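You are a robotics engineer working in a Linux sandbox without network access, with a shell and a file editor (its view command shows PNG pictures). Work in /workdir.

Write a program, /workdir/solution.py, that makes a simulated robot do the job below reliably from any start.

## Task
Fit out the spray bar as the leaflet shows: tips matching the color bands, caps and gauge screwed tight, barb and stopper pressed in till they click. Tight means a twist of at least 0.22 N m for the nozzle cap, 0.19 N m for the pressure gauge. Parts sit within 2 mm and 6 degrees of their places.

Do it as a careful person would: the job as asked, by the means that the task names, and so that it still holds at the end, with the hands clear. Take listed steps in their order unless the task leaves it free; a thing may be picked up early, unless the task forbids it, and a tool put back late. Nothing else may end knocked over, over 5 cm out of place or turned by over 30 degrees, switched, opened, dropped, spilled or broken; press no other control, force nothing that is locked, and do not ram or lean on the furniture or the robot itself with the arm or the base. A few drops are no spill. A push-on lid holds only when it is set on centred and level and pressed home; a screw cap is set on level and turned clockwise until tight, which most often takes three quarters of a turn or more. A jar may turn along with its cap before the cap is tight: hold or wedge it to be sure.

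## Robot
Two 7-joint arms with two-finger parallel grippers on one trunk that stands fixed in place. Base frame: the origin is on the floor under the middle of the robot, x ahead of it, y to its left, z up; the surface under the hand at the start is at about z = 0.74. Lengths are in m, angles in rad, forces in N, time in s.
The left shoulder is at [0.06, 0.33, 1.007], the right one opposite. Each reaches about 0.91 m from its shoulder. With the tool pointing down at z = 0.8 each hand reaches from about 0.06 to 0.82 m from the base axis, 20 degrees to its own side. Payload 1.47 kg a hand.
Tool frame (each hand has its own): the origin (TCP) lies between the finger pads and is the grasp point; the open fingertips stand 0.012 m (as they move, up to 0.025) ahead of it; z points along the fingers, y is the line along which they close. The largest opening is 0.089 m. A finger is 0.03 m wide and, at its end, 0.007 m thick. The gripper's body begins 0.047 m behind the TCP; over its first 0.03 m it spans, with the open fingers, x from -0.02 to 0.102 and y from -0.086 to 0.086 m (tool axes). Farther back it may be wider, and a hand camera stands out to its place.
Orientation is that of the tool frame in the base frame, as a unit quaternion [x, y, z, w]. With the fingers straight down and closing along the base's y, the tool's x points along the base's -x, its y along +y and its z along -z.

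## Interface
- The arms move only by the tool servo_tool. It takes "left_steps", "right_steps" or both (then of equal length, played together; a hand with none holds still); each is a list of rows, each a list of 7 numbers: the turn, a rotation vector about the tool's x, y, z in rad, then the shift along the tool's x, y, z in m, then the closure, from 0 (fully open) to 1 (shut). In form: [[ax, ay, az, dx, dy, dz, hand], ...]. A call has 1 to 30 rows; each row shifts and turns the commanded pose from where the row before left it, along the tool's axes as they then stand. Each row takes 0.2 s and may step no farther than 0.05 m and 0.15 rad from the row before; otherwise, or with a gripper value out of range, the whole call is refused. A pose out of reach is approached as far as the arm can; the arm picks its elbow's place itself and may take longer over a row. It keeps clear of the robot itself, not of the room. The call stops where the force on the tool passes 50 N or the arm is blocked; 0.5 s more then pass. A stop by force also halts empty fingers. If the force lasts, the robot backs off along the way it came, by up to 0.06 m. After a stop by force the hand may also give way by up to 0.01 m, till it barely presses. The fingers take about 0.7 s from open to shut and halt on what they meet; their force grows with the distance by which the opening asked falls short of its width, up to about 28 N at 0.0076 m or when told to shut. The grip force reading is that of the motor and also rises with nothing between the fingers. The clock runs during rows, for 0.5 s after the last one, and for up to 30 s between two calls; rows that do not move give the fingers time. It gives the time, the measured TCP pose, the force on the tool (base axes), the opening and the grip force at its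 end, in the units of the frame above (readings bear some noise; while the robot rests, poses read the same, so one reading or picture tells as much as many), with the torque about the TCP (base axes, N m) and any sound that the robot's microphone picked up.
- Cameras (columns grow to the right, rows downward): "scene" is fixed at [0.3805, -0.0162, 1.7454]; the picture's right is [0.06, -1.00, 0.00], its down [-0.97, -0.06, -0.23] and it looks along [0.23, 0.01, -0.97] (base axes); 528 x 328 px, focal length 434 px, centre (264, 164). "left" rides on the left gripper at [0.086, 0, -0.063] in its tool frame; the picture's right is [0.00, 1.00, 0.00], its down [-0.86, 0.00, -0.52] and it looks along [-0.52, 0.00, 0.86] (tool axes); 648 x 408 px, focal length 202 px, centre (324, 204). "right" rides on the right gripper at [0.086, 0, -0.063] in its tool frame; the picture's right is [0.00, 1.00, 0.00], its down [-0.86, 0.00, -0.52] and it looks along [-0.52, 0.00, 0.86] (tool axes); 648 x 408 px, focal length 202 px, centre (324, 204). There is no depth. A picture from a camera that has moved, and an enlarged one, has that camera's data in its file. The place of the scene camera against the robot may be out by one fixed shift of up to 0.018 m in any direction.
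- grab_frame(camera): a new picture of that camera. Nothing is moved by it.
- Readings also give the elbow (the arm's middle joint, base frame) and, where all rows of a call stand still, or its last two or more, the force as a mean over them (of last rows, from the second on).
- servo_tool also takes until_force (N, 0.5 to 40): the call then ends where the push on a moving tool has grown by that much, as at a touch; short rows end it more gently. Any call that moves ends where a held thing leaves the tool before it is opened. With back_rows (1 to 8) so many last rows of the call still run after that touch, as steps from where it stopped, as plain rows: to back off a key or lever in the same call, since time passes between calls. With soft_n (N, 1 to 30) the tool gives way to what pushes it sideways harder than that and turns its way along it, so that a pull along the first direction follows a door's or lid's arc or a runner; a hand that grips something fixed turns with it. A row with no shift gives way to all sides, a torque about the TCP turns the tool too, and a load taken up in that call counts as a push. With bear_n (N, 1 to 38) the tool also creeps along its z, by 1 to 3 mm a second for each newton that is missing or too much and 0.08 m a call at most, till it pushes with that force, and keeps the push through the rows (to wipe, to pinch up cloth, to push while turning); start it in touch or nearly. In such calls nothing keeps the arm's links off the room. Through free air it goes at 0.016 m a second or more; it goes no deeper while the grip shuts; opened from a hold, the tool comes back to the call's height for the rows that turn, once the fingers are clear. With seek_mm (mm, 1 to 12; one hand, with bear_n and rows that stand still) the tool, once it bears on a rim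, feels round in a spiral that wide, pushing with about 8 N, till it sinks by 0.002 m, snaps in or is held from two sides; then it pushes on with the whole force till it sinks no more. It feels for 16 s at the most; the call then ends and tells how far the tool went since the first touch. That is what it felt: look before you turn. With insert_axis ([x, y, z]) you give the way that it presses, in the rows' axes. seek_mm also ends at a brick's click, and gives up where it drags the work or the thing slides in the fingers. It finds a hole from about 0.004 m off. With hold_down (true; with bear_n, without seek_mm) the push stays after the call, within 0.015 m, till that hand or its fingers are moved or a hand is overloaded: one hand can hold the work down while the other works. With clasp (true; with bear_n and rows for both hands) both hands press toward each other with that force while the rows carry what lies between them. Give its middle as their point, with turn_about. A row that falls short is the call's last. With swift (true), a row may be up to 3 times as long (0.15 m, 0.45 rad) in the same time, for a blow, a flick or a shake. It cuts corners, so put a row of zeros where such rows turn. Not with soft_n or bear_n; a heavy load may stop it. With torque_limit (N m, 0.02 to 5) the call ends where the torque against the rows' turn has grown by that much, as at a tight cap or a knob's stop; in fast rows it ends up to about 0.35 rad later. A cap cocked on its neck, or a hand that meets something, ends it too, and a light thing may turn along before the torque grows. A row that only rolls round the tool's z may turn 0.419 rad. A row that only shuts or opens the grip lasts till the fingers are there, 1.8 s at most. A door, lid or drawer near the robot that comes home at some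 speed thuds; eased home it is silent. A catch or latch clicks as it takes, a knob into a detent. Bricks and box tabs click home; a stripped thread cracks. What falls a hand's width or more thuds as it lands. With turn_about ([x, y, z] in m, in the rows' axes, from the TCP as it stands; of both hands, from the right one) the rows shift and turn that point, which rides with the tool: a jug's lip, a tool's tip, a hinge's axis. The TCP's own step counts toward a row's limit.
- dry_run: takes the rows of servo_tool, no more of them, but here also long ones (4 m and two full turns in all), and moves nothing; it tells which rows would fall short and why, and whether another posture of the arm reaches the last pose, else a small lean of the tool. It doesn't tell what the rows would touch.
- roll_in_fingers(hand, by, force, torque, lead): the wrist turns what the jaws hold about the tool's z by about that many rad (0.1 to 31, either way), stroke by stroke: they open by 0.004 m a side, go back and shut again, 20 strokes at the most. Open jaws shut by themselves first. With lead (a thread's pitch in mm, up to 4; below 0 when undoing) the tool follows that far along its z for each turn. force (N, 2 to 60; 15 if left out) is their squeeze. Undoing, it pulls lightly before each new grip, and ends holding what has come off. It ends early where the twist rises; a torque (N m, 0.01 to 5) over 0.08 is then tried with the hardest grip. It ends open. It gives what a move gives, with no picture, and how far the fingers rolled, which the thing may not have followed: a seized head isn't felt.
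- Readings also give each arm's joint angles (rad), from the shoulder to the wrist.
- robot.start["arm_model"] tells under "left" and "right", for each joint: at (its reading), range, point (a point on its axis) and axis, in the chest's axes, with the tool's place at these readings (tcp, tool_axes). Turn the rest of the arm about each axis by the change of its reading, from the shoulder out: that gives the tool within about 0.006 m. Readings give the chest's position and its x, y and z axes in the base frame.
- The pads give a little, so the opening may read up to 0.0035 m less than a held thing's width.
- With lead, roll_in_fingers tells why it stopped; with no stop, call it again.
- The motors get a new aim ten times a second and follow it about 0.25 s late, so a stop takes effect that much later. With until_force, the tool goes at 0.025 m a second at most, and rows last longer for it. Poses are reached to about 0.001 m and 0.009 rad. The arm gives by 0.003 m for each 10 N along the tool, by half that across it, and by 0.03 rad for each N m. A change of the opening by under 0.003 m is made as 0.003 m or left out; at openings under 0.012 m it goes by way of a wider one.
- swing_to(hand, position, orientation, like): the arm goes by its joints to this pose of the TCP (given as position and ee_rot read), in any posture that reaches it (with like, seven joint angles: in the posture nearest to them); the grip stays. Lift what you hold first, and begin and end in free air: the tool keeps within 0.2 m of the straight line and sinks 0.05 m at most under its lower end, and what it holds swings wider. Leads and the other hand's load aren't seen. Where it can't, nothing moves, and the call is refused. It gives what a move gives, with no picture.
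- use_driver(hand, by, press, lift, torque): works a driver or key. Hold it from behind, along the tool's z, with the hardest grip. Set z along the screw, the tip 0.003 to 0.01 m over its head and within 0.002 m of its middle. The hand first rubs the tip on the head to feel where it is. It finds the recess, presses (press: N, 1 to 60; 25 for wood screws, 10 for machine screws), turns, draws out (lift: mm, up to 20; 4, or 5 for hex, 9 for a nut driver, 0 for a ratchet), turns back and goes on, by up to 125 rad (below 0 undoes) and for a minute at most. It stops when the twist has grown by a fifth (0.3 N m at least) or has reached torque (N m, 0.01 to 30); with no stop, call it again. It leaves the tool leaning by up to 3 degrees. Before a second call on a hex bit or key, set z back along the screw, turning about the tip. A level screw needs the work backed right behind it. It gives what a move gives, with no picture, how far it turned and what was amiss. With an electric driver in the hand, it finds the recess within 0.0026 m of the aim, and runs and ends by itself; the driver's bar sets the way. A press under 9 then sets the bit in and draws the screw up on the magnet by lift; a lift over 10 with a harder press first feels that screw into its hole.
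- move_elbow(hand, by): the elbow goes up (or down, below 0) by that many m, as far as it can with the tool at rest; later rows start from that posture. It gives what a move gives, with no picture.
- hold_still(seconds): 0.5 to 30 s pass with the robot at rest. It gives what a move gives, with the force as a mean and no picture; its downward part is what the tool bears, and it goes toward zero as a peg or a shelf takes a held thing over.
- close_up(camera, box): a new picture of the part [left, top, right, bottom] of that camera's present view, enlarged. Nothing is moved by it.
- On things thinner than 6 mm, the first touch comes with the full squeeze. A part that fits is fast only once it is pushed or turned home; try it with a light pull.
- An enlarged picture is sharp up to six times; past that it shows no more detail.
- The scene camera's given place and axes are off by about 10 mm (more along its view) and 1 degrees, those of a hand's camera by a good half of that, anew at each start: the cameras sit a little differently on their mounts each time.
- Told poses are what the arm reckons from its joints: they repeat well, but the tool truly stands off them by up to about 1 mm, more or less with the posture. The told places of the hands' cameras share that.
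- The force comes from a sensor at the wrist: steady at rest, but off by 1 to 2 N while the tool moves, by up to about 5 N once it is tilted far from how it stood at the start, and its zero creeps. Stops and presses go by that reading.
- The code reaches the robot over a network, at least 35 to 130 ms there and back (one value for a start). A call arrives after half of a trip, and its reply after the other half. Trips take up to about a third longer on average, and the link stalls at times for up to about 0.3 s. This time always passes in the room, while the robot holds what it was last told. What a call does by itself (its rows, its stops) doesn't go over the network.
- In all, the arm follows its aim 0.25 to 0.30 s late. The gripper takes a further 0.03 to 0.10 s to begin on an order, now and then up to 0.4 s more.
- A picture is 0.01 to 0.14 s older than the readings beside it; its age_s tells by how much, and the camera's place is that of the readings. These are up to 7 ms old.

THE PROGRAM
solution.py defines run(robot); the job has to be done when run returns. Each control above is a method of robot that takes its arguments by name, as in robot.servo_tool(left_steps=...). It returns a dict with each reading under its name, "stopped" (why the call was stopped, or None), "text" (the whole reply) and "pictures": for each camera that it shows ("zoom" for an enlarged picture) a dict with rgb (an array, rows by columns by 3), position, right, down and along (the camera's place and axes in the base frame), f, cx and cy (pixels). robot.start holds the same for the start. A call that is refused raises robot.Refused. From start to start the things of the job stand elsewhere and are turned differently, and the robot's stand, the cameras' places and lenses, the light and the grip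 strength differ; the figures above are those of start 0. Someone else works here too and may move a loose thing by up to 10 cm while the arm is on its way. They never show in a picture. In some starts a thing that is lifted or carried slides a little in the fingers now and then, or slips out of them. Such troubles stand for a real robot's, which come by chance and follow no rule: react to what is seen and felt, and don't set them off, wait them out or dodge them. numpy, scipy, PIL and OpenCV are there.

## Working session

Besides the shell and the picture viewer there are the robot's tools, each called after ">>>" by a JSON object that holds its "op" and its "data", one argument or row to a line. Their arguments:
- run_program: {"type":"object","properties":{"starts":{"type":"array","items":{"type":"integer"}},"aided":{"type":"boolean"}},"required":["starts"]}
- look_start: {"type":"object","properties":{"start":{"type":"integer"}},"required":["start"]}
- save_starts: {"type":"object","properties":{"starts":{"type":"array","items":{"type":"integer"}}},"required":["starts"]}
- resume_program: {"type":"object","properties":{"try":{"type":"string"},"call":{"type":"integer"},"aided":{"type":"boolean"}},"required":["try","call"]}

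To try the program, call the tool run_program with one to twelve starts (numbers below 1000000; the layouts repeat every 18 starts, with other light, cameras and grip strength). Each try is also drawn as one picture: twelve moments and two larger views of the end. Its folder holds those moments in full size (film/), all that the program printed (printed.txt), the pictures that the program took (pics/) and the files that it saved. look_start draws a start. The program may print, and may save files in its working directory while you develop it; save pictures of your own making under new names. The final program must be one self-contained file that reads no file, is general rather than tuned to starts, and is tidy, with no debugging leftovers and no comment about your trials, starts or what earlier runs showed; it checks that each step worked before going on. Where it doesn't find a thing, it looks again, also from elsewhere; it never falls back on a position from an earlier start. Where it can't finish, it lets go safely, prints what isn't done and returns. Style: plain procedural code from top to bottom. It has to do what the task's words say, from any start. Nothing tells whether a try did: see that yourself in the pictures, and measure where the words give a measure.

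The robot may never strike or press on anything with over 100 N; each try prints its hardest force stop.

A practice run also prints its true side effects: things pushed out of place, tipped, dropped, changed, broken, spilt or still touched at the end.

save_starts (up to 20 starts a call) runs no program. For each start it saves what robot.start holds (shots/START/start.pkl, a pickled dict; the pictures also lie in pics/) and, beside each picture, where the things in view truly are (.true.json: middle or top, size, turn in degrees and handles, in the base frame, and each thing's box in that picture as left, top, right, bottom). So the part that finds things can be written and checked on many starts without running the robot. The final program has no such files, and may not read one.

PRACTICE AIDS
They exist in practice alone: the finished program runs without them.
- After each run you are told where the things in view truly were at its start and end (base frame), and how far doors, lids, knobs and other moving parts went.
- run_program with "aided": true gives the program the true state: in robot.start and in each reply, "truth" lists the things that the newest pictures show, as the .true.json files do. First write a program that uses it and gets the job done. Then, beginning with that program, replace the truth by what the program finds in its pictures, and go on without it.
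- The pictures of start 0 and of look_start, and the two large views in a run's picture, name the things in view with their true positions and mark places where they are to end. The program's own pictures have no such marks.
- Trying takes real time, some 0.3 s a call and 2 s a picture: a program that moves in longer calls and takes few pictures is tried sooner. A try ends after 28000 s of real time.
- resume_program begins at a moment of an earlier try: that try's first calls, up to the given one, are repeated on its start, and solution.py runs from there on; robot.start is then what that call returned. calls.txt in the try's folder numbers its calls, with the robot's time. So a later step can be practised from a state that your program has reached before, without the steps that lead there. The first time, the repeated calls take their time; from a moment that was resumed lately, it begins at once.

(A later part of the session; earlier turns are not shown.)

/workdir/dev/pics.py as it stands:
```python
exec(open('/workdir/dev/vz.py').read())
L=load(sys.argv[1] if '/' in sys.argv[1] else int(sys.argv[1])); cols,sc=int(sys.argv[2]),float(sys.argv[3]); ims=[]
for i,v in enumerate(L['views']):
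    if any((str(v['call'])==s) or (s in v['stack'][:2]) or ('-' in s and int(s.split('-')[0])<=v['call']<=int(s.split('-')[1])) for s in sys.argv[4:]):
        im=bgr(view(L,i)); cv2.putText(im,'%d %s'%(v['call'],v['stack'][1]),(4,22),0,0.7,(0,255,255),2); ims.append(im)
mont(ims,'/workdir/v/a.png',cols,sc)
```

>>> {"op": "run_program", "data": {
  "starts": [100,101,102,103,104,105,106,107,108,109,110,111]
}}

```text
start 100: the program ran to its end; ended at 1822 s after 1255 calls; force stops 0; side effects: none; picture: runs/044_start100/film.png
truly, at the start (base frame, m): tip strainer middle [0.551, 0.333, 0.753], turned 106.0 degrees; tip gasket middle [0.598, 0.255, 0.748], turned -88.0 degrees; green spray tip middle [0.771, -0.232, 0.75], turned -117.0 degrees; tip strainer middle [0.609, 0.003, 0.753], turned 103.0 degrees; tip gasket middle [0.59, 0.22, 0.757], turned -90.0 degrees; yellow spray tip middle [0.454, 0.009, 0.75], turned -177.0 degrees; tip strainer middle [0.654, 0.266, 0.753], turned 97.0 degrees; tip gasket middle [0.59, 0.17, 0.757], turned -90.0 degrees; blue spray tip middle [0.483, 0.05, 0.75], turned -93.0 degrees; tip strainer middle [0.367, 0.176, 0.753], turned -9.0 degrees; tip gasket middle [0.59, 0.12, 0.757], turned -90.0 degrees; red spray tip middle [0.601, -0.345, 0.75], turned 144.0 degrees; nozzle cap middle [0.653, -0.096, 0.749], turned 166.0 degrees; nozzle cap middle [0.429, -0.312, 0.749], turned -1.0 degrees; nozzle cap middle [0.392, -0.215, 0.749], turned -109.0 degrees; nozzle cap middle [0.604, -0.203, 0.749], turned -68.0 degrees
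truly, at the end (base frame, m): tip strainer middle [0.7, 0.04, 0.8], turned 10.0 degrees; tip gasket middle [0.7, -0.035, 0.815], turned -60.0 degrees; green spray tip middle [0.7, 0.04, 0.827], turned -87.0 degrees; tip strainer middle [0.7, -0.185, 0.8], turned 77.0 degrees; tip gasket middle [0.7, 0.04, 0.815], turned -112.0 degrees; yellow spray tip middle [0.7, -0.035, 0.827], turned -139.0 degrees; tip strainer middle [0.7, -0.035, 0.8], turned 72.0 degrees; tip gasket middle [0.7, -0.11, 0.815], turned -112.0 degrees; blue spray tip middle [0.7, -0.11, 0.827], turned -84.0 degrees; tip strainer middle [0.7, -0.11, 0.799], turned -49.0 degrees; tip gasket middle [0.7, -0.184, 0.815], turned -123.0 degrees; red spray tip middle [0.7, -0.185, 0.827], turned 7.0 degrees; nozzle cap middle [0.7, 0.04, 0.816], turned -166.0 degrees; nozzle cap middle [0.7, -0.185, 0.816], turned 174.0 degrees; nozzle cap middle [0.7, -0.11, 0.816], turned -77.0 degrees; nozzle cap middle [0.7, -0.035, 0.816], turned -100.0 degrees
 623 484 the right arm stopped on its way: stopped in row 5 (right hand): the held
1064 778 the right arm stopped on its way: stopped in row 10 (right hand): the hel
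1674 1156 the left arm stopped on its way: stopped in row 17 (left hand): the held
All parts are fitted.

start 101: the program ran to its end; ended at 1589 s after 1067 calls; force stops 0; side effects: none; picture: runs/044_start101/film.png
truly, at the start (base frame, m): tip strainer middle [0.795, 0.074, 0.753], turned 107.0 degrees; tip gasket middle [0.59, 0.32, 0.757], turned -90.0 degrees; green spray tip middle [0.64, 0.248, 0.75], turned 41.0 degrees; tip strainer middle [0.367, 0.166, 0.753], turned 13.0 degrees; tip gasket middle [0.586, 0.293, 0.748], turned -82.0 degrees; yellow spray tip middle [0.361, 0.075, 0.75], turned 153.0 degrees; tip strainer middle [0.401, 0.292, 0.753], turned -95.0 degrees; tip gasket middle [0.598, 0.236, 0.748], turned -97.0 degrees; blue spray tip middle [0.495, -0.032, 0.75], turned -100.0 degrees; tip strainer middle [0.646, 0.185, 0.753], turned -36.0 degrees; tip gasket middle [0.59, 0.17, 0.757], turned -90.0 degrees; red spray tip middle [0.621, -0.021, 0.75], turned -172.0 degrees; nozzle cap middle [0.574, -0.115, 0.749], turned 80.0 degrees; nozzle cap middle [0.628, -0.226, 0.749], turned -103.0 degrees; nozzle cap middle [0.616, -0.365, 0.749], turned 129.0 degrees; nozzle cap middle [0.613, -0.285, 0.749], turned -100.0 degrees
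truly, at the end (base frame, m): tip strainer middle [0.7, -0.135, 0.8], turned 79.0 degrees; tip gasket middle [0.7, 0.089, 0.815], turned -57.0 degrees; green spray tip middle [0.7, 0.09, 0.827], turned 34.0 degrees; tip strainer middle [0.7, -0.06, 0.8], turned -35.0 degrees; tip gasket middle [0.7, 0.015, 0.815], turned 164.0 degrees; yellow spray tip middle [0.699, 0.015, 0.827], turned 91.0 degrees; tip strainer middle [0.7, 0.09, 0.8], turned -118.0 degrees; tip gasket middle [0.7, -0.06, 0.815], turned -123.0 degrees; blue spray tip middle [0.7, -0.06, 0.827], turned -173.0 degrees; tip strainer middle [0.7, 0.015, 0.8], turned -58.0 degrees; tip gasket middle [0.701, -0.135, 0.815], turned -111.0 degrees; red spray tip middle [0.7, -0.135, 0.827], turned 175.0 degrees; nozzle cap middle [0.7, 0.09, 0.816], turned 131.0 degrees; nozzle cap middle [0.7, 0.015, 0.816], turned -77.0 degrees; nozzle cap middle [0.7, -0.135, 0.816], turned 107.0 degrees; nozzle cap middle [0.7, -0.06, 0.816], turned -41.0 degrees
 620 429 the left arm stopped on its way: stopped in row 26 (left hand): the held 
All parts are fitted.

start 102: the program ran to its end; ended at 1842 s after 1245 calls; force stops 1, the hardest at 50 N; side effects: none; picture: runs/044_start102/film.png
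truly, at the start (base frame, m): tip strainer middle [0.768, 0.416, 0.753], turned -150.0 degrees; tip gasket middle [0.69, 0.32, 0.757], turned -89.0 degrees; green spray tip middle [0.606, 0.069, 0.75], turned -104.0 degrees; tip strainer middle [0.763, 0.288, 0.753], turned -106.0 degrees; tip gasket middle [0.69, 0.27, 0.757], turned -90.0 degrees; yellow spray tip middle [0.779, 0.062, 0.75], turned 36.0 degrees; tip strainer middle [0.672, 0.06, 0.753], turned -120.0 degrees; tip gasket middle [0.69, 0.22, 0.757], turned -90.0 degrees; blue spray tip middle [0.445, -0.189, 0.75], turned 155.0 degrees; tip strainer middle [0.737, 0.369, 0.753], turned -34.0 degrees; tip gasket middle [0.69, 0.17, 0.757], turned -90.0 degrees; red spray tip middle [0.618, -0.067, 0.75], turned 141.0 degrees; nozzle cap middle [0.713, -0.219, 0.749], turned -31.0 degrees; nozzle cap middle [0.446, 0.164, 0.749], turned 85.0 degrees; nozzle cap middle [0.49, -0.069, 0.749], turned -76.0 degrees; nozzle cap middle [0.702, -0.049, 0.749], turned 153.0 degrees
truly, at the end (base frame, m): tip strainer middle [0.8, 0.09, 0.8], turned 174.0 degrees; green spray tip middle [0.8, 0.09, 0.827], turned -99.0 degrees; yellow spray tip middle [0.8, 0.015, 0.827], turned 1.0 degrees; tip strainer middle [0.8, -0.135, 0.8], turned -140.0 degrees; red spray tip middle [0.8, -0.135, 0.827], turned 114.0 degrees; nozzle cap middle [0.8, -0.135, 0.816], turned -52.0 degrees; nozzle cap middle [0.8, 0.09, 0.816], turned -157.0 degrees; nozzle cap middle [0.8, -0.06, 0.816], turned -17.0 degrees; nozzle cap middle [0.8, 0.015, 0.816], turned 162.0 degrees; hose barb middle [0.8, 0.235, 0.817], turned -162.0 degrees; flush stopper middle [0.8, -0.2, 0.804], turned 110.0 degrees; pressure gauge middle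 [0.8, 0.165, 0.812], turned -152.0 degrees
 657 468 the left arm stopped on its way: stopped in row 16 (left hand): the held 
1622 1096 the right arm stopped on its way: stopped in row 20 (right hand): the he
All parts are fitted.

start 103: the program ran to its end; ended at 1642 s after 1161 calls; force stops 0; side effects: none; picture: runs/044_start103/film.png
truly, at the start (base frame, m): tip strainer middle [0.51, 0.1, 0.753], turned 54.0 degrees; tip gasket middle [0.689, 0.207, 0.753], turned -86.0 degrees; green spray tip middle [0.524, -0.115, 0.75], turned -122.0 degrees; tip strainer middle [0.63, 0.02, 0.753], turned -141.0 degrees; tip gasket middle [0.69, 0.17, 0.757], turned -90.0 degrees; yellow spray tip middle [0.74, 0.128, 0.75], turned 48.0 degrees; tip strainer middle [0.729, -0.075, 0.753], turned 151.0 degrees; tip gasket middle [0.69, 0.12, 0.757], turned -90.0 degrees; blue spray tip middle [0.562, 0.016, 0.75], turned 85.0 degrees; tip strainer middle [0.556, 0.096, 0.753], turned 13.0 degrees; tip gasket middle [0.69, 0.07, 0.757], turned -90.0 degrees; red spray tip middle [0.419, 0.165, 0.75], turned -114.0 degrees; nozzle cap middle [0.698, -0.012, 0.749], turned -77.0 degrees; nozzle cap middle [0.549, -0.317, 0.749], turned 45.0 degrees; nozzle cap middle [0.639, -0.194, 0.749], turned 168.0 degrees; nozzle cap middle [0.505, -0.199, 0.749], turned 149.0 degrees
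truly, at the end (base frame, m): tip strainer middle [0.8, -0.235, 0.8], turned -102.0 degrees; tip gasket middle [0.8, -0.235, 0.815], turned -161.0 degrees; green spray tip middle [0.8, -0.01, 0.827], turned -102.0 degrees; tip strainer middle [0.8, -0.085, 0.8], turned -157.0 degrees; tip gasket middle [0.8, -0.01, 0.815], turned -112.0 degrees; yellow spray tip middle [0.8, -0.085, 0.827], turned 35.0 degrees; tip gasket middle [0.801, -0.085, 0.815], turned -110.0 degrees; blue spray tip middle [0.8, -0.16, 0.827], turned 61.0 degrees; tip strainer middle [0.8, -0.01, 0.8], turned -18.0 degrees; tip gasket middle [0.801, -0.16, 0.815], turned -109.0 degrees; red spray tip middle [0.8, -0.235, 0.827], turned -157.0 degrees; nozzle cap middle [0.8, -0.01, 0.816], turned -87.0 degrees; nozzle cap middle [0.8, -0.235, 0.816], turned -27.0 degrees; nozzle cap middle [0.8, -0.085, 0.816], turned 178.0 degrees; nozzle cap middle [0.8, -0.16, 0.816], turned -131.0 degrees; hose barb middle [0.8, 0.135, 0.817], turned -76.0 degrees
  77 59 the strainer is not where it was seen [0.5, 0.1, 0.8]
All parts are fitted.

start 104: the program ran to its end; ended at 1537 s after 1005 calls; force stops 0; side effects: none; picture: runs/044_start104/film.png
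truly, at the start (base frame, m): tip strainer middle [0.636, 0.093, 0.753], turned -50.0 degrees; tip gasket middle [0.632, 0.337, 0.748], turned -85.0 degrees; green spray tip middle [0.632, -0.152, 0.75], turned 104.0 degrees; tip strainer middle [0.6, 0.037, 0.753], turned 7.0 degrees; tip gasket middle [0.64, 0.27, 0.757], turned -90.0 degrees; yellow spray tip middle [0.476, -0.002, 0.75], turned -14.0 degrees; tip strainer middle [0.711, 0.227, 0.753], turned -160.0 degrees; tip gasket middle [0.64, 0.22, 0.757], turned -90.0 degrees; blue spray tip middle [0.555, -0.355, 0.75], turned -87.0 degrees; tip strainer middle [0.487, 0.143, 0.753], turned -19.0 degrees; tip gasket middle [0.64, 0.17, 0.757], turned -90.0 degrees; red spray tip middle [0.417, -0.118, 0.75], turned -36.0 degrees; nozzle cap middle [0.579, 0.091, 0.749], turned 51.0 degrees; nozzle cap middle [0.716, -0.214, 0.749], turned -31.0 degrees; nozzle cap middle [0.649, -0.298, 0.749], turned -118.0 degrees; nozzle cap middle [0.71, 0.005, 0.749], turned -140.0 degrees
truly, at the end (base frame, m): tip strainer middle [0.75, -0.06, 0.799], turned -73.0 degrees; tip gasket middle [0.75, 0.09, 0.815], turned 157.0 degrees; green spray tip middle [0.75, 0.09, 0.827], turned 121.0 degrees; tip strainer middle [0.75, -0.135, 0.8], turned -5.0 degrees; tip gasket middle [0.751, 0.015, 0.815], turned -100.0 degrees; yellow spray tip middle [0.75, 0.015, 0.827], turned 36.0 degrees; tip strainer middle [0.75, 0.09, 0.799], turned 172.0 degrees; tip gasket middle [0.75, -0.06, 0.815], turned -108.0 degrees; blue spray tip middle [0.75, -0.06, 0.827], turned 12.0 degrees; tip strainer middle [0.75, 0.015, 0.8], turned -36.0 degrees; tip gasket middle [0.749, -0.135, 0.815], turned -113.0 degrees; red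 spray tip middle [0.75, -0.135, 0.827], turned 61.0 degrees; nozzle cap middle [0.75, 0.09, 0.816], turned 49.0 degrees; nozzle cap middle [0.75, -0.06, 0.816], turned -24.0 degrees; nozzle cap middle [0.75, -0.135, 0.816], turned -100.0 degrees; nozzle cap middle [0.75, 0.015, 0.816], turned -160.0 degrees
All parts are fitted.

start 105: the program ran to its end; ended at 1645 s after 1121 calls; force stops 0; side effects: none; picture: runs/044_start105/film.png
truly, at the start (base frame, m): tip strainer middle [0.715, 0.205, 0.753], turned -153.0 degrees; tip gasket middle [0.59, 0.12, 0.757], turned -90.0 degrees; green spray tip middle [0.35, -0.053, 0.75], turned 31.0 degrees; tip strainer middle [0.607, -0.201, 0.753], turned 31.0 degrees; tip gasket middle [0.588, 0.053, 0.748], turned -91.0 degrees; yellow spray tip middle [0.513, -0.301, 0.75], turned -15.0 degrees; tip strainer middle [0.463, -0.17, 0.753], turned -76.0 degrees; tip gasket middle [0.59, 0.02, 0.757], turned -90.0 degrees; blue spray tip middle [0.668, -0.396, 0.75], turned 165.0 degrees; tip strainer middle [0.549, -0.074, 0.753], turned -33.0 degrees; tip gasket middle [0.59, -0.03, 0.757], turned -90.0 degrees; red spray tip middle [0.452, -0.025, 0.75], turned 79.0 degrees; nozzle cap middle [0.408, 0.188, 0.749], turned 31.0 degrees; nozzle cap middle [0.618, -0.26, 0.749], turned 56.0 degrees; nozzle cap middle [0.407, -0.347, 0.749], turned 48.0 degrees; nozzle cap middle [0.604, -0.091, 0.749], turned -167.0 degrees
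truly, at the end (base frame, m): tip strainer middle [0.7, -0.11, 0.8], turned -177.0 degrees; tip gasket middle [0.701, -0.11, 0.815], turned -111.0 degrees; green spray tip middle [0.7, -0.11, 0.827], turned 128.0 degrees; tip strainer middle [0.7, -0.26, 0.8], turned 2.0 degrees; tip gasket middle [0.7, -0.335, 0.815], turned 168.0 degrees; yellow spray tip middle [0.7, -0.185, 0.827], turned 82.0 degrees; tip strainer middle [0.7, -0.335, 0.8], turned 28.0 degrees; tip gasket middle [0.701, -0.185, 0.815], turned -110.0 degrees; blue spray tip middle [0.7, -0.26, 0.827], turned 179.0 degrees; tip strainer middle [0.7, -0.185, 0.799], turned -36.0 degrees; tip gasket middle [0.7, -0.26, 0.815], turned -114.0 degrees; red spray tip middle [0.7, -0.335, 0.827], turned -32.0 degrees; nozzle cap middle [0.7, -0.11, 0.816], turned -8.0 degrees; nozzle cap middle [0.7, -0.26, 0.816], turned 96.0 degrees; nozzle cap middle [0.7, -0.335, 0.816], turned -113.0 degrees; nozzle cap middle [0.7, -0.185, 0.816], turned 179.0 degrees
 192 141 the strainer is not where it was seen [0.5, -0.1, 0.8]
All parts are fitted.

start 106: the program ran to its end; ended at 1247 s after 872 calls; force stops 1, the hardest at 50 N; side effects: none; picture: runs/044_start106/film.png
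truly, at the start (base frame, m): tip strainer middle [0.525, 0.132, 0.753], turned -14.0 degrees; tip gasket middle [0.64, 0.22, 0.757], turned -90.0 degrees; green spray tip middle [0.623, -0.326, 0.75], turned -102.0 degrees; tip strainer middle [0.685, 0.309, 0.753], turned 158.0 degrees; tip gasket middle [0.64, 0.17, 0.757], turned -90.0 degrees; yellow spray tip middle [0.77, 0.18, 0.75], turned 150.0 degrees; tip strainer middle [0.436, 0.134, 0.753], turned 77.0 degrees; tip gasket middle [0.64, 0.12, 0.757], turned -90.0 degrees; blue spray tip middle [0.676, -0.127, 0.75], turned 174.0 degrees; tip strainer middle [0.715, -0.055, 0.753], turned 5.0 degrees; tip gasket middle [0.64, 0.07, 0.757], turned -90.0 degrees; red spray tip middle [0.697, 0.063, 0.75], turned -134.0 degrees; nozzle cap middle [0.633, -0.04, 0.749], turned -170.0 degrees; nozzle cap middle [0.607, -0.112, 0.749], turned -162.0 degrees; nozzle cap middle [0.504, -0.173, 0.749], turned -135.0 degrees; nozzle cap middle [0.57, -0.179, 0.749], turned -67.0 degrees
truly, at the end (base frame, m): tip strainer middle [0.75, -0.16, 0.8], turned -41.0 degrees; tip gasket middle [0.751, -0.01, 0.815], turned -107.0 degrees; green spray tip middle [0.623, -0.326, 0.75], turned -102.0 degrees; tip strainer middle [0.75, -0.01, 0.8], turned 134.0 degrees; tip gasket middle [0.75, -0.085, 0.816], turned -101.0 degrees; yellow spray tip middle [0.77, 0.18, 0.75], turned 150.0 degrees; tip strainer middle [0.75, -0.085, 0.8], turned 61.0 degrees; tip gasket middle [0.691, -0.122, 0.742], turned -114.0 degrees; blue spray tip middle [0.671, -0.13, 0.75], turned 177.0 degrees; tip strainer middle [0.75, -0.235, 0.8], turned -2.0 degrees; tip gasket middle [0.749, -0.167, 0.822], turned -28.0 degrees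; red spray tip middle [0.697, 0.063, 0.75], turned -134.0 degrees; nozzle cap middle [0.633, -0.04, 0.749], turned -170.0 degrees; nozzle cap middle [0.607, -0.112, 0.749], turned -162.0 degrees; nozzle cap middle [0.504, -0.173, 0.749], turned -135.0 degrees; nozzle cap middle [0.57, -0.179, 0.749], turned -67.0 degrees
 470 318 not in its port: gasket
 591 399 not in its port: gasket
 663 454 the fingers met something beside the gasket [0.7, -0.1, 0.8]
 738 509 the fingers met something beside the gasket [0.7, -0.1, 0.8]
 814 565 the fingers met something beside the gasket [0.7, -0.1, 0.8]
 922 644 not in its port: gasket
 999 699 the fingers met something beside the gasket [0.7, -0.1, 0.8]
1079 755 the fingers met something beside the gasket [0.7, -0.1, 0.8]
1157 811 the fingers met something beside the gasket [0.7, -0.1, 0.8]
1239 867 the fingers met something beside the gasket [0.7, -0.1, 0.8]
Not fitted: gasket, gasket, green tip, yellow tip, blue tip, red tip, cap, cap, cap, cap, gauge, barb, stopper

start 107: the program ran to its end; ended at 1483 s after 1004 calls; force stops 0; side effects: none; picture: runs/044_start107/film.png
truly, at the start (base frame, m): tip strainer middle [0.557, -0.009, 0.753], turned -10.0 degrees; tip gasket middle [0.59, 0.32, 0.757], turned -90.0 degrees; green spray tip middle [0.547, -0.054, 0.75], turned 44.0 degrees; tip strainer middle [0.505, -0.052, 0.753], turned 80.0 degrees; tip gasket middle [0.59, 0.27, 0.757], turned -90.0 degrees; yellow spray tip middle [0.57, -0.108, 0.75], turned -5.0 degrees; tip strainer middle [0.524, 0.407, 0.753], turned 84.0 degrees; tip gasket middle [0.59, 0.22, 0.757], turned -90.0 degrees; blue spray tip middle [0.452, 0.082, 0.75], turned 88.0 degrees; tip strainer middle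 [0.467, 0.378, 0.753], turned -153.0 degrees; tip gasket middle [0.59, 0.17, 0.757], turned -90.0 degrees; red spray tip middle [0.397, -0.014, 0.75], turned -142.0 degrees; nozzle cap middle [0.751, 0.23, 0.749], turned -100.0 degrees; nozzle cap middle [0.671, 0.364, 0.749], turned -16.0 degrees; nozzle cap middle [0.635, 0.08, 0.749], turned -99.0 degrees; nozzle cap middle [0.493, -0.111, 0.749], turned -6.0 degrees
truly, at the end (base frame, m): tip strainer middle [0.7, -0.06, 0.8], turned -18.0 degrees; tip gasket middle [0.7, 0.09, 0.815], turned -55.0 degrees; green spray tip middle [0.7, 0.09, 0.827], turned 82.0 degrees; tip strainer middle [0.7, -0.135, 0.799], turned 124.0 degrees; tip gasket middle [0.7, 0.015, 0.815], turned -115.0 degrees; yellow spray tip middle [0.7, 0.015, 0.827], turned 40.0 degrees; tip strainer middle [0.7, 0.09, 0.8], turned 157.0 degrees; tip gasket middle [0.7, -0.059, 0.815], turned -120.0 degrees; blue spray tip middle [0.7, -0.06, 0.827], turned 28.0 degrees; tip strainer middle [0.7, 0.015, 0.8], turned 178.0 degrees; tip gasket middle [0.701, -0.135, 0.815], turned -112.0 degrees; red spray tip middle [0.7, -0.135, 0.827], turned -56.0 degrees; nozzle cap middle [0.7, 0.09, 0.816], turned -37.0 degrees; nozzle cap middle [0.7, -0.06, 0.816], turned -107.0 degrees; nozzle cap middle [0.7, -0.135, 0.816], turned 2.0 degrees; hose barb middle [0.7, 0.235, 0.817], turned -141.0 degrees
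 598 439 the blue tip is not where it was seen [0.4, 0.0, 0.8]
All parts are fitted.

start 108: the program ran to its end; ended at 1653 s after 1140 calls; force stops 0; side effects: none; picture: runs/044_start108/film.png
truly, at the start (base frame, m): tip strainer middle [0.646, 0.282, 0.753], turned 162.0 degrees; tip gasket middle [0.59, 0.32, 0.757], turned -90.0 degrees; green spray tip middle [0.619, 0.116, 0.75], turned -31.0 degrees; tip strainer middle [0.475, 0.124, 0.753], turned 178.0 degrees; tip gasket middle [0.59, 0.27, 0.757], turned -90.0 degrees; yellow spray tip middle [0.655, -0.155, 0.75], turned -9.0 degrees; tip strainer middle [0.589, -0.012, 0.753], turned 110.0 degrees; tip gasket middle [0.59, 0.22, 0.757], turned -90.0 degrees; blue spray tip middle [0.609, -0.277, 0.75], turned -86.0 degrees; tip strainer middle [0.393, 0.159, 0.753], turned 21.0 degrees; tip gasket middle [0.59, 0.17, 0.757], turned -90.0 degrees; red spray tip middle [0.551, 0.058, 0.75], turned 166.0 degrees; nozzle cap middle [0.575, -0.066, 0.749], turned -137.0 degrees; nozzle cap middle [0.66, 0.033, 0.749], turned -124.0 degrees; nozzle cap middle [0.74, -0.181, 0.749], turned -105.0 degrees; nozzle cap middle [0.414, -0.31, 0.749], turned 156.0 degrees
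truly, at the end (base frame, m): tip strainer middle [0.7, 0.09, 0.8], turned 151.0 degrees; tip gasket middle [0.7, 0.09, 0.815], turned -53.0 degrees; green spray tip middle [0.7, 0.09, 0.827], turned -44.0 degrees; tip strainer middle [0.7, -0.06, 0.8], turned 143.0 degrees; tip gasket middle [0.701, 0.015, 0.815], turned -112.0 degrees; yellow spray tip middle [0.7, 0.015, 0.827], turned 11.0 degrees; tip strainer middle [0.7, -0.135, 0.8], turned 98.0 degrees; tip gasket middle [0.7, -0.06, 0.815], turned -122.0 degrees; blue spray tip middle [0.7, -0.06, 0.827], turned -118.0 degrees; tip strainer middle [0.7, 0.015, 0.8], turned -2.0 degrees; tip gasket middle [0.7, -0.135, 0.815], turned -113.0 degrees; red spray tip middle [0.7, -0.135, 0.827], turned 147.0 degrees; nozzle cap middle [0.7, 0.015, 0.816], turned -138.0 degrees; nozzle cap middle [0.7, 0.09, 0.816], turned -96.0 degrees; nozzle cap middle [0.7, -0.135, 0.816], turned -87.0 degrees; nozzle cap middle [0.7, -0.06, 0.816], turned -173.0 degrees
1288 884 the left arm stopped on its way: stopped in row 18 (left hand): the held 
1484 1019 the right arm stopped on its way: stopped in row 6 (right hand): the hel
All parts are fitted.

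start 109: the program ran to its end; ended at 1892 s after 1281 calls; force stops 0; side effects: none; picture: runs/044_start109/film.png
truly, at the start (base frame, m): tip strainer middle [0.46, 0.206, 0.753], turned -135.0 degrees; tip gasket middle [0.59, 0.27, 0.757], turned -90.0 degrees; green spray tip middle [0.668, -0.299, 0.75], turned 133.0 degrees; tip strainer middle [0.455, 0.393, 0.753], turned -94.0 degrees; tip gasket middle [0.59, 0.22, 0.757], turned -90.0 degrees; yellow spray tip middle [0.596, -0.002, 0.75], turned -78.0 degrees; tip strainer middle [0.443, 0.025, 0.753], turned -95.0 degrees; tip gasket middle [0.587, 0.145, 0.748], turned -94.0 degrees; blue spray tip middle [0.485, 0.022, 0.75], turned 100.0 degrees; tip strainer middle [0.603, -0.179, 0.753], turned 138.0 degrees; tip gasket middle [0.59, 0.12, 0.757], turned -90.0 degrees; red spray tip middle [0.627, -0.284, 0.75], turned -70.0 degrees; nozzle cap middle [0.735, -0.22, 0.749], turned -162.0 degrees; nozzle cap middle [0.67, 0.281, 0.749], turned 33.0 degrees; nozzle cap middle [0.38, -0.194, 0.749], turned -102.0 degrees; nozzle cap middle [0.47, -0.055, 0.749], turned -165.0 degrees
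truly, at the end (base frame, m): tip strainer middle [0.7, 0.04, 0.8], turned -166.0 degrees; tip gasket middle [0.7, 0.04, 0.815], turned -110.0 degrees; green spray tip middle [0.7, 0.04, 0.827], turned -88.0 degrees; tip strainer middle [0.7, -0.185, 0.8], turned 78.0 degrees; tip gasket middle [0.7, -0.035, 0.815], turned -122.0 degrees; yellow spray tip middle [0.7, -0.035, 0.827], turned -89.0 degrees; tip strainer middle [0.7, -0.035, 0.8], turned -43.0 degrees; tip gasket middle [0.7, -0.11, 0.815], turned -159.0 degrees; blue spray tip middle [0.7, -0.11, 0.827], turned 5.0 degrees; tip strainer middle [0.7, -0.11, 0.799], turned 178.0 degrees; tip gasket middle [0.7, -0.185, 0.815], turned -120.0 degrees; red spray tip middle [0.7, -0.185, 0.827], turned -30.0 degrees; nozzle cap middle [0.7, -0.185, 0.816], turned 25.0 degrees; nozzle cap middle [0.7, 0.04, 0.816], turned 13.0 degrees; nozzle cap middle [0.7, -0.11, 0.816], turned -77.0 degrees; nozzle cap middle [0.7, -0.035, 0.816], turned -116.0 degrees
 100 70 the left arm stopped on its way: stopped in row 9 (left hand): the held th
 739 551 the right arm stopped on its way: stopped in row 16 (right hand): the hel
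1704 1156 the right arm stopped on its way: stopped in row 5 (right hand): the hel
All parts are fitted.

start 110: the program ran to its end; ended at 1418 s after 962 calls; force stops 0; side effects: none; picture: runs/044_start110/film.png
truly, at the start (base frame, m): tip strainer middle [0.428, -0.003, 0.753], turned -140.0 degrees; tip gasket middle [0.64, 0.22, 0.757], turned -90.0 degrees; green spray tip middle [0.595, -0.093, 0.75], turned 56.0 degrees; tip strainer middle [0.603, 0.133, 0.753], turned -91.0 degrees; tip gasket middle [0.64, 0.17, 0.757], turned -90.0 degrees; yellow spray tip middle [0.609, 0.343, 0.75], turned 11.0 degrees; tip strainer middle [0.498, 0.175, 0.753], turned -131.0 degrees; tip gasket middle [0.64, 0.12, 0.757], turned -90.0 degrees; blue spray tip middle [0.607, -0.015, 0.75], turned -178.0 degrees; tip strainer middle [0.769, 0.184, 0.753], turned 23.0 degrees; tip gasket middle [0.64, 0.07, 0.757], turned -90.0 degrees; red spray tip middle [0.646, -0.075, 0.75], turned 79.0 degrees; nozzle cap middle [0.519, -0.2, 0.749], turned -18.0 degrees; nozzle cap middle [0.689, -0.276, 0.749], turned -79.0 degrees; nozzle cap middle [0.617, -0.227, 0.749], turned -43.0 degrees; nozzle cap middle [0.48, -0.388, 0.749], turned 149.0 degrees
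truly, at the end (base frame, m): tip strainer middle [0.75, -0.235, 0.8], turned 111.0 degrees; tip gasket middle [0.75, -0.01, 0.815], turned -105.0 degrees; green spray tip middle [0.75, -0.01, 0.827], turned 55.0 degrees; tip strainer middle [0.75, -0.16, 0.8], turned -115.0 degrees; tip gasket middle [0.75, -0.085, 0.815], turned -106.0 degrees; yellow spray tip middle [0.75, -0.085, 0.827], turned -20.0 degrees; tip strainer middle [0.75, -0.085, 0.8], turned -164.0 degrees; tip gasket middle [0.75, -0.16, 0.815], turned -121.0 degrees; blue spray tip middle [0.75, -0.16, 0.827], turned 157.0 degrees; tip strainer middle [0.75, -0.01, 0.8], turned -61.0 degrees; tip gasket middle [0.75, -0.235, 0.815], turned -110.0 degrees; red spray tip middle [0.75, -0.235, 0.827], turned 67.0 degrees; nozzle cap middle [0.75, -0.01, 0.816], turned 2.0 degrees; nozzle cap middle [0.75, -0.16, 0.816], turned -69.0 degrees; nozzle cap middle [0.75, -0.085, 0.816], turned 0.0 degrees; nozzle cap middle [0.75, -0.235, 0.816], turned 58.0 degrees
All parts are fitted.

start 111: the program ran to its end; ended at 1426 s after 984 calls; force stops 0; side effects: none; picture: runs/044_start111/film.png
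truly, at the start (base frame, m): tip strainer middle [0.44, 0.059, 0.753], turned 179.0 degrees; tip gasket middle [0.59, 0.12, 0.757], turned -90.0 degrees; green spray tip middle [0.635, -0.416, 0.75], turned -43.0 degrees; tip strainer middle [0.58, -0.141, 0.753], turned 83.0 degrees; tip gasket middle [0.595, 0.087, 0.748], turned -89.0 degrees; yellow spray tip middle [0.37, -0.054, 0.75], turned 148.0 degrees; tip strainer middle [0.649, -0.216, 0.753], turned 147.0 degrees; tip gasket middle [0.59, 0.02, 0.757], turned -90.0 degrees; blue spray tip middle [0.662, -0.124, 0.75], turned 64.0 degrees; tip strainer middle [0.437, -0.361, 0.753], turned -60.0 degrees; tip gasket middle [0.591, -0.043, 0.753], turned -102.0 degrees; red spray tip middle [0.449, -0.178, 0.75], turned 133.0 degrees; nozzle cap middle [0.732, 0.137, 0.749], turned 24.0 degrees; nozzle cap middle [0.657, -0.363, 0.749], turned -63.0 degrees; nozzle cap middle [0.678, -0.519, 0.749], turned -93.0 degrees; nozzle cap middle [0.519, -0.175, 0.749], turned -166.0 degrees
truly, at the end (base frame, m): tip strainer middle [0.7, -0.11, 0.8], turned 101.0 degrees; tip gasket middle [0.699, -0.11, 0.815], turned -109.0 degrees; green spray tip middle [0.7, -0.11, 0.827], turned -14.0 degrees; tip strainer middle [0.7, -0.185, 0.8], turned 129.0 degrees; tip gasket middle [0.7, -0.185, 0.815], turned -149.0 degrees; yellow spray tip middle [0.7, -0.185, 0.827], turned -132.0 degrees; tip strainer middle [0.7, -0.26, 0.8], turned 156.0 degrees; tip gasket middle [0.699, -0.26, 0.815], turned -111.0 degrees; blue spray tip middle [0.7, -0.26, 0.827], turned 153.0 degrees; tip strainer middle [0.7, -0.335, 0.8], turned 165.0 degrees; tip gasket middle [0.7, -0.335, 0.815], turned -18.0 degrees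; red spray tip middle [0.7, -0.335, 0.827], turned -137.0 degrees; nozzle cap middle [0.7, -0.11, 0.816], turned 12.0 degrees; nozzle cap middle [0.7, -0.26, 0.816], turned -53.0 degrees; nozzle cap middle [0.7, -0.335, 0.816], turned -75.0 degrees; nozzle cap middle [0.7, -0.185, 0.816], turned -97.0 degrees
 602 452 the blue tip sits askew in the fingers [0.6, -0.3, 0.9]
All parts are fitted.
```

```bash
cd /workdir; awk '$2>=255 && $2<=660' runs/044_start106/notes.txt | grep -v " gate " | cut -c1-160 | head -90; grep -n "limit at 50" runs/044_start10{2,6}/notes.txt | cut -c1-200
```

```text
 371 256 shut 18.0 16.1 [-0.6, 0.7, -1.1]
 378 262 held gasket [-0.1, -0.1] 0.8 slid [0.5, -0.1, 3.1] 5.95 0.91 18.0
 378 263 port nozzle [0.3, 0.5] 0.67
 383 266 feed [0.0, 0.0] True -0.79 0.56 [-0.4, 0.2] [-0.4, 0.5, -0.4]
 389 273 sits gasket [-0.3, -0.1, 7.4] 0.83
 400 282 bear 25.0 {'soft_n': 3.0} 3.0 [1.6, -0.2, -7.4] [-4.2, 3.1, 24.1] 0.0  
 402 283 bear 2.0 {'soft_n': 3.0} 2.2 [1.7, -0.4, -7.2] [2.5, -1.4, 3.2] 0.0  
 402 283 tamp 6.45 -0.95 [1.8, -0.3] [-30.0, 35.0] 
 404 284 PLAN gasket [639.7, 119.2] 0  right 1.85 [40.0, 35.0, 10.0, 35.0] -0.5 -2.0 0.73
 424 293 hover gasket [0.6, 2.1, 0.0] 0.83
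 428 295 down False [-0.4, 0.0, 0.5] [0.4, 0.0, 0.4]
 430 297 shut 18.7 18.0 [0.2, 0.2, 0.6]
 438 303 held gasket [-1.0, -0.3] 0.67 slid [0.3, -0.1, 4.9] 6.05 0.88 18.7
 438 304 port nozzle [0.8, 2.2] 0.93
 442 307 feed [0.0, 0.0] True -3.2 2.96 [0.0, 0.4] [0.4, -0.2, 0.9]
 444 308 bear 8.0 {} 2.0 [0.3, 0.4, 0.0] [-3.7, -1.0, 7.9] 18.7  
 446 309 bear 2.0 {'soft_n': 3.0} 1.6 [-0.3, 0.1, 0.0] [1.0, 0.0, 2.9] 18.7  
 446 309 sought -3.2 2.96 [-0.3, 0.2]
 463 310 bear 8.0 {'seek_mm': 4} 17.2 [-2.2, 11.7, -6.6] [1.7, -1.9, 7.1] 18.4  
 465 311 bear 2.0 {'soft_n': 3.0} 1.6 [-4.2, 12.6, -6.5] [1.9, -1.2, 2.8] 18.4  
 465 311 sought 3.3 -3.54 [-4.6, 12.6]
 470 318 sits gasket [-0.3, -1.4, 1.2] 0.0
 470 318 TROUBLE not in its port: gasket
 478 326 sits gasket [-0.4, -1.4, 0.9] 0.0
 538 366 close [('gasket', 0.72)]
 538 366 PLAN gasket [640.4, 71.2] 0  right 1.38 [30.0, 35.0, 10.0, 35.0] -0.5 -2.0 0.73
 542 371 hover gasket [-0.2, 0.1, 0.0] 0.85
 547 374 down False [0.2, 0.5, 0.3] [0.3, -0.2, 0.2]
 549 376 shut 18.4 16.0 [-0.8, -1.0, 4.2]
 557 382 held gasket [-0.7, -0.1] 0.68 slid [0.6, -0.1, 4.6] 6.25 0.92 18.4
 557 383 port nozzle [-0.2, -0.2] 0.89
 563 388 feed [0.0, 0.0] True -7.33 2.76 [0.1, 0.3] [0.8, 0.1, 0.4]
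 565 389 bear 8.0 {} 2.0 [0.4, 0.3, -0.1] [-1.7, -0.1, 7.7] 18.4  
 567 390 bear 2.0 {'soft_n': 3.0} 1.6 [0.0, -0.1, 0.1] [1.9, 0.9, 2.4] 18.4  
 567 390 sought -7.41 2.86 [0.1, 0.1]
 584 391 bear 8.0 {'seek_mm': 4} 17.2 [-2.8, 15.3, -6.1] [-1.2, -5.4, 8.6] 17.6  
 585 392 bear 2.0 {'soft_n': 3.0} 1.6 [-3.3, 17.0, -6.1] [1.4, -2.4, 1.9] 17.6  
 585 392 sought -1.29 -3.24 [-3.3, 16.9]
 591 399 sits gasket [-0.2, -1.4, 1.3] 0.0
 591 399 TROUBLE not in its port: gasket
 598 407 sits gasket [0.4, -1.2, 1.1] 0.0
 653 447 close [('gasket', 0.6)]
 653 447 PLAN gasket [697.1, -105.2] 0  right 2.57 [20.0, 35.0, 10.0, 35.0] 0.5 -2.0 0.42
 657 452 hover gasket [-0.8, 0.1, 0.0] 0.68
 663 454 down True [0.7, 0.2, 2.3] [0.5, 0.3, 0.4]
 663 454 TROUBLE the fingers met something beside the gasket [0.7, -0.1, 0.8]
 670 462 sits gasket [-0.3, -1.5, 0.6] 0.0
 729 502 close [('gasket', 0.6)]
 729 502 PLAN gasket [697.3, -105.2] 0  right 2.8 [0.0, 30.0, 10.0, 30.0] 0.5 0.0 0.38
 733 507 hover gasket [-1.3, 0.4, 0.0] 0.7
 738 509 down True [-0.3, -0.5, 5.8] [0.8, 0.2, 0.1]
 738 509 TROUBLE the fingers met something beside the gasket [0.7, -0.1, 0.8]
 745 517 sits gasket [0.3, -0.7, 1.2] 0.0
 804 557 close [('gasket', 0.58)]
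 804 557 PLAN gasket [697.3, -106.0] 0  right 3.4 [10.0, 20.0, 10.0, 20.0] 0.5 4.0 0.36
 808 562 hover gasket [-0.7, 0.3, 0.0] 0.7
 814 565 down True [-0.4, -0.4, 6.3] [0.7, 0.4, -0.2]
 814 565 TROUBLE the fingers met something beside the gasket [0.7, -0.1, 0.8]
 821 573 sits gasket [0.1, -1.5, 1.1] 0.0
 880 613 close []
 880 613 PLAN gasket [696.9, -106.3] 0  right 3.6 [40.0, 35.0, 10.0, 35.0] 0.5 -2.0 0.42
 885 618 hover gasket [0.3, 0.1, 0.0] 0.71
 890 620 down True [0.6, -0.4, 1.8] [0.9, 0.1, 0.1]
 892 621 shut 18.4 16.1 [0.8, -0.2, -0.1]
 897 627 held gasket [-1.2, 0.0] 0.59 slid [0.8, -0.3, 7.1] 8.92 0.87 18.4
 897 628 port nozzle [0.1, 0.2] 0.9
 902 633 feed [0.0, 0.0] True -7.31 2.7 [0.3, -0.5] [0.6, -0.2, -0.1]
 904 634 bear 8.0 {} 2.0 [0.5, -0.2, -0.1] [-3.7, -0.8, 8.0] 18.4  
 906 635 bear 2.0 {'soft_n': 3.0} 1.6 [0.1, -0.2, 0.0] [2.4, 0.1, 2.3] 18.4  
 906 635 sought -7.31 2.7 [0.2, -0.4]
 914 636 bear 8.0 {'seek_mm': 4} 8.3 [-1.0, -6.2, -2.0] [1.1, 0.0, 0.4] 18.4  stopped in row 7 (right hand): it sank and bears again, or is held from two sides;
 916 637 bear 2.0 {'soft_n': 3.0} 1.6 [-0.9, -6.2, -2.0] [0.8, -0.5, 2.0] 18.4  
 916 637 sought -5.32 0.7 [-0.7, -6.5]
 922 644 sits gasket [-0.2, -0.8, -1.0] 0.04
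 922 644 TROUBLE not in its port: gasket
 929 652 sits gasket [-0.4, -0.9, 0.8] 0.06
runs/044_start102/notes.txt:252:1551 1048 bear 25.0 {'soft_n': 3.0} 2.1 [3.2, -0.6, -0.8] [0.9, 0.7, 1.0] 0.0 snap stopped in row 8 (left hand): the force on the tool passed its limit at 50 N (the rea
runs/044_start106/notes.txt:50: 283 188 bear 8.0 {'seek_mm': 4} 6.0 [0.3, 0.5, -7.9] [0.5, 0.5, 2.2] 18.4  stopped in row 7 (right hand): the force on the tool passed its limit at 50 N (the reading
```

```bash
cd /workdir; python3 dev/pics.py runs/044_start106 4 0.49 295-455
```

```text
(no output)
```

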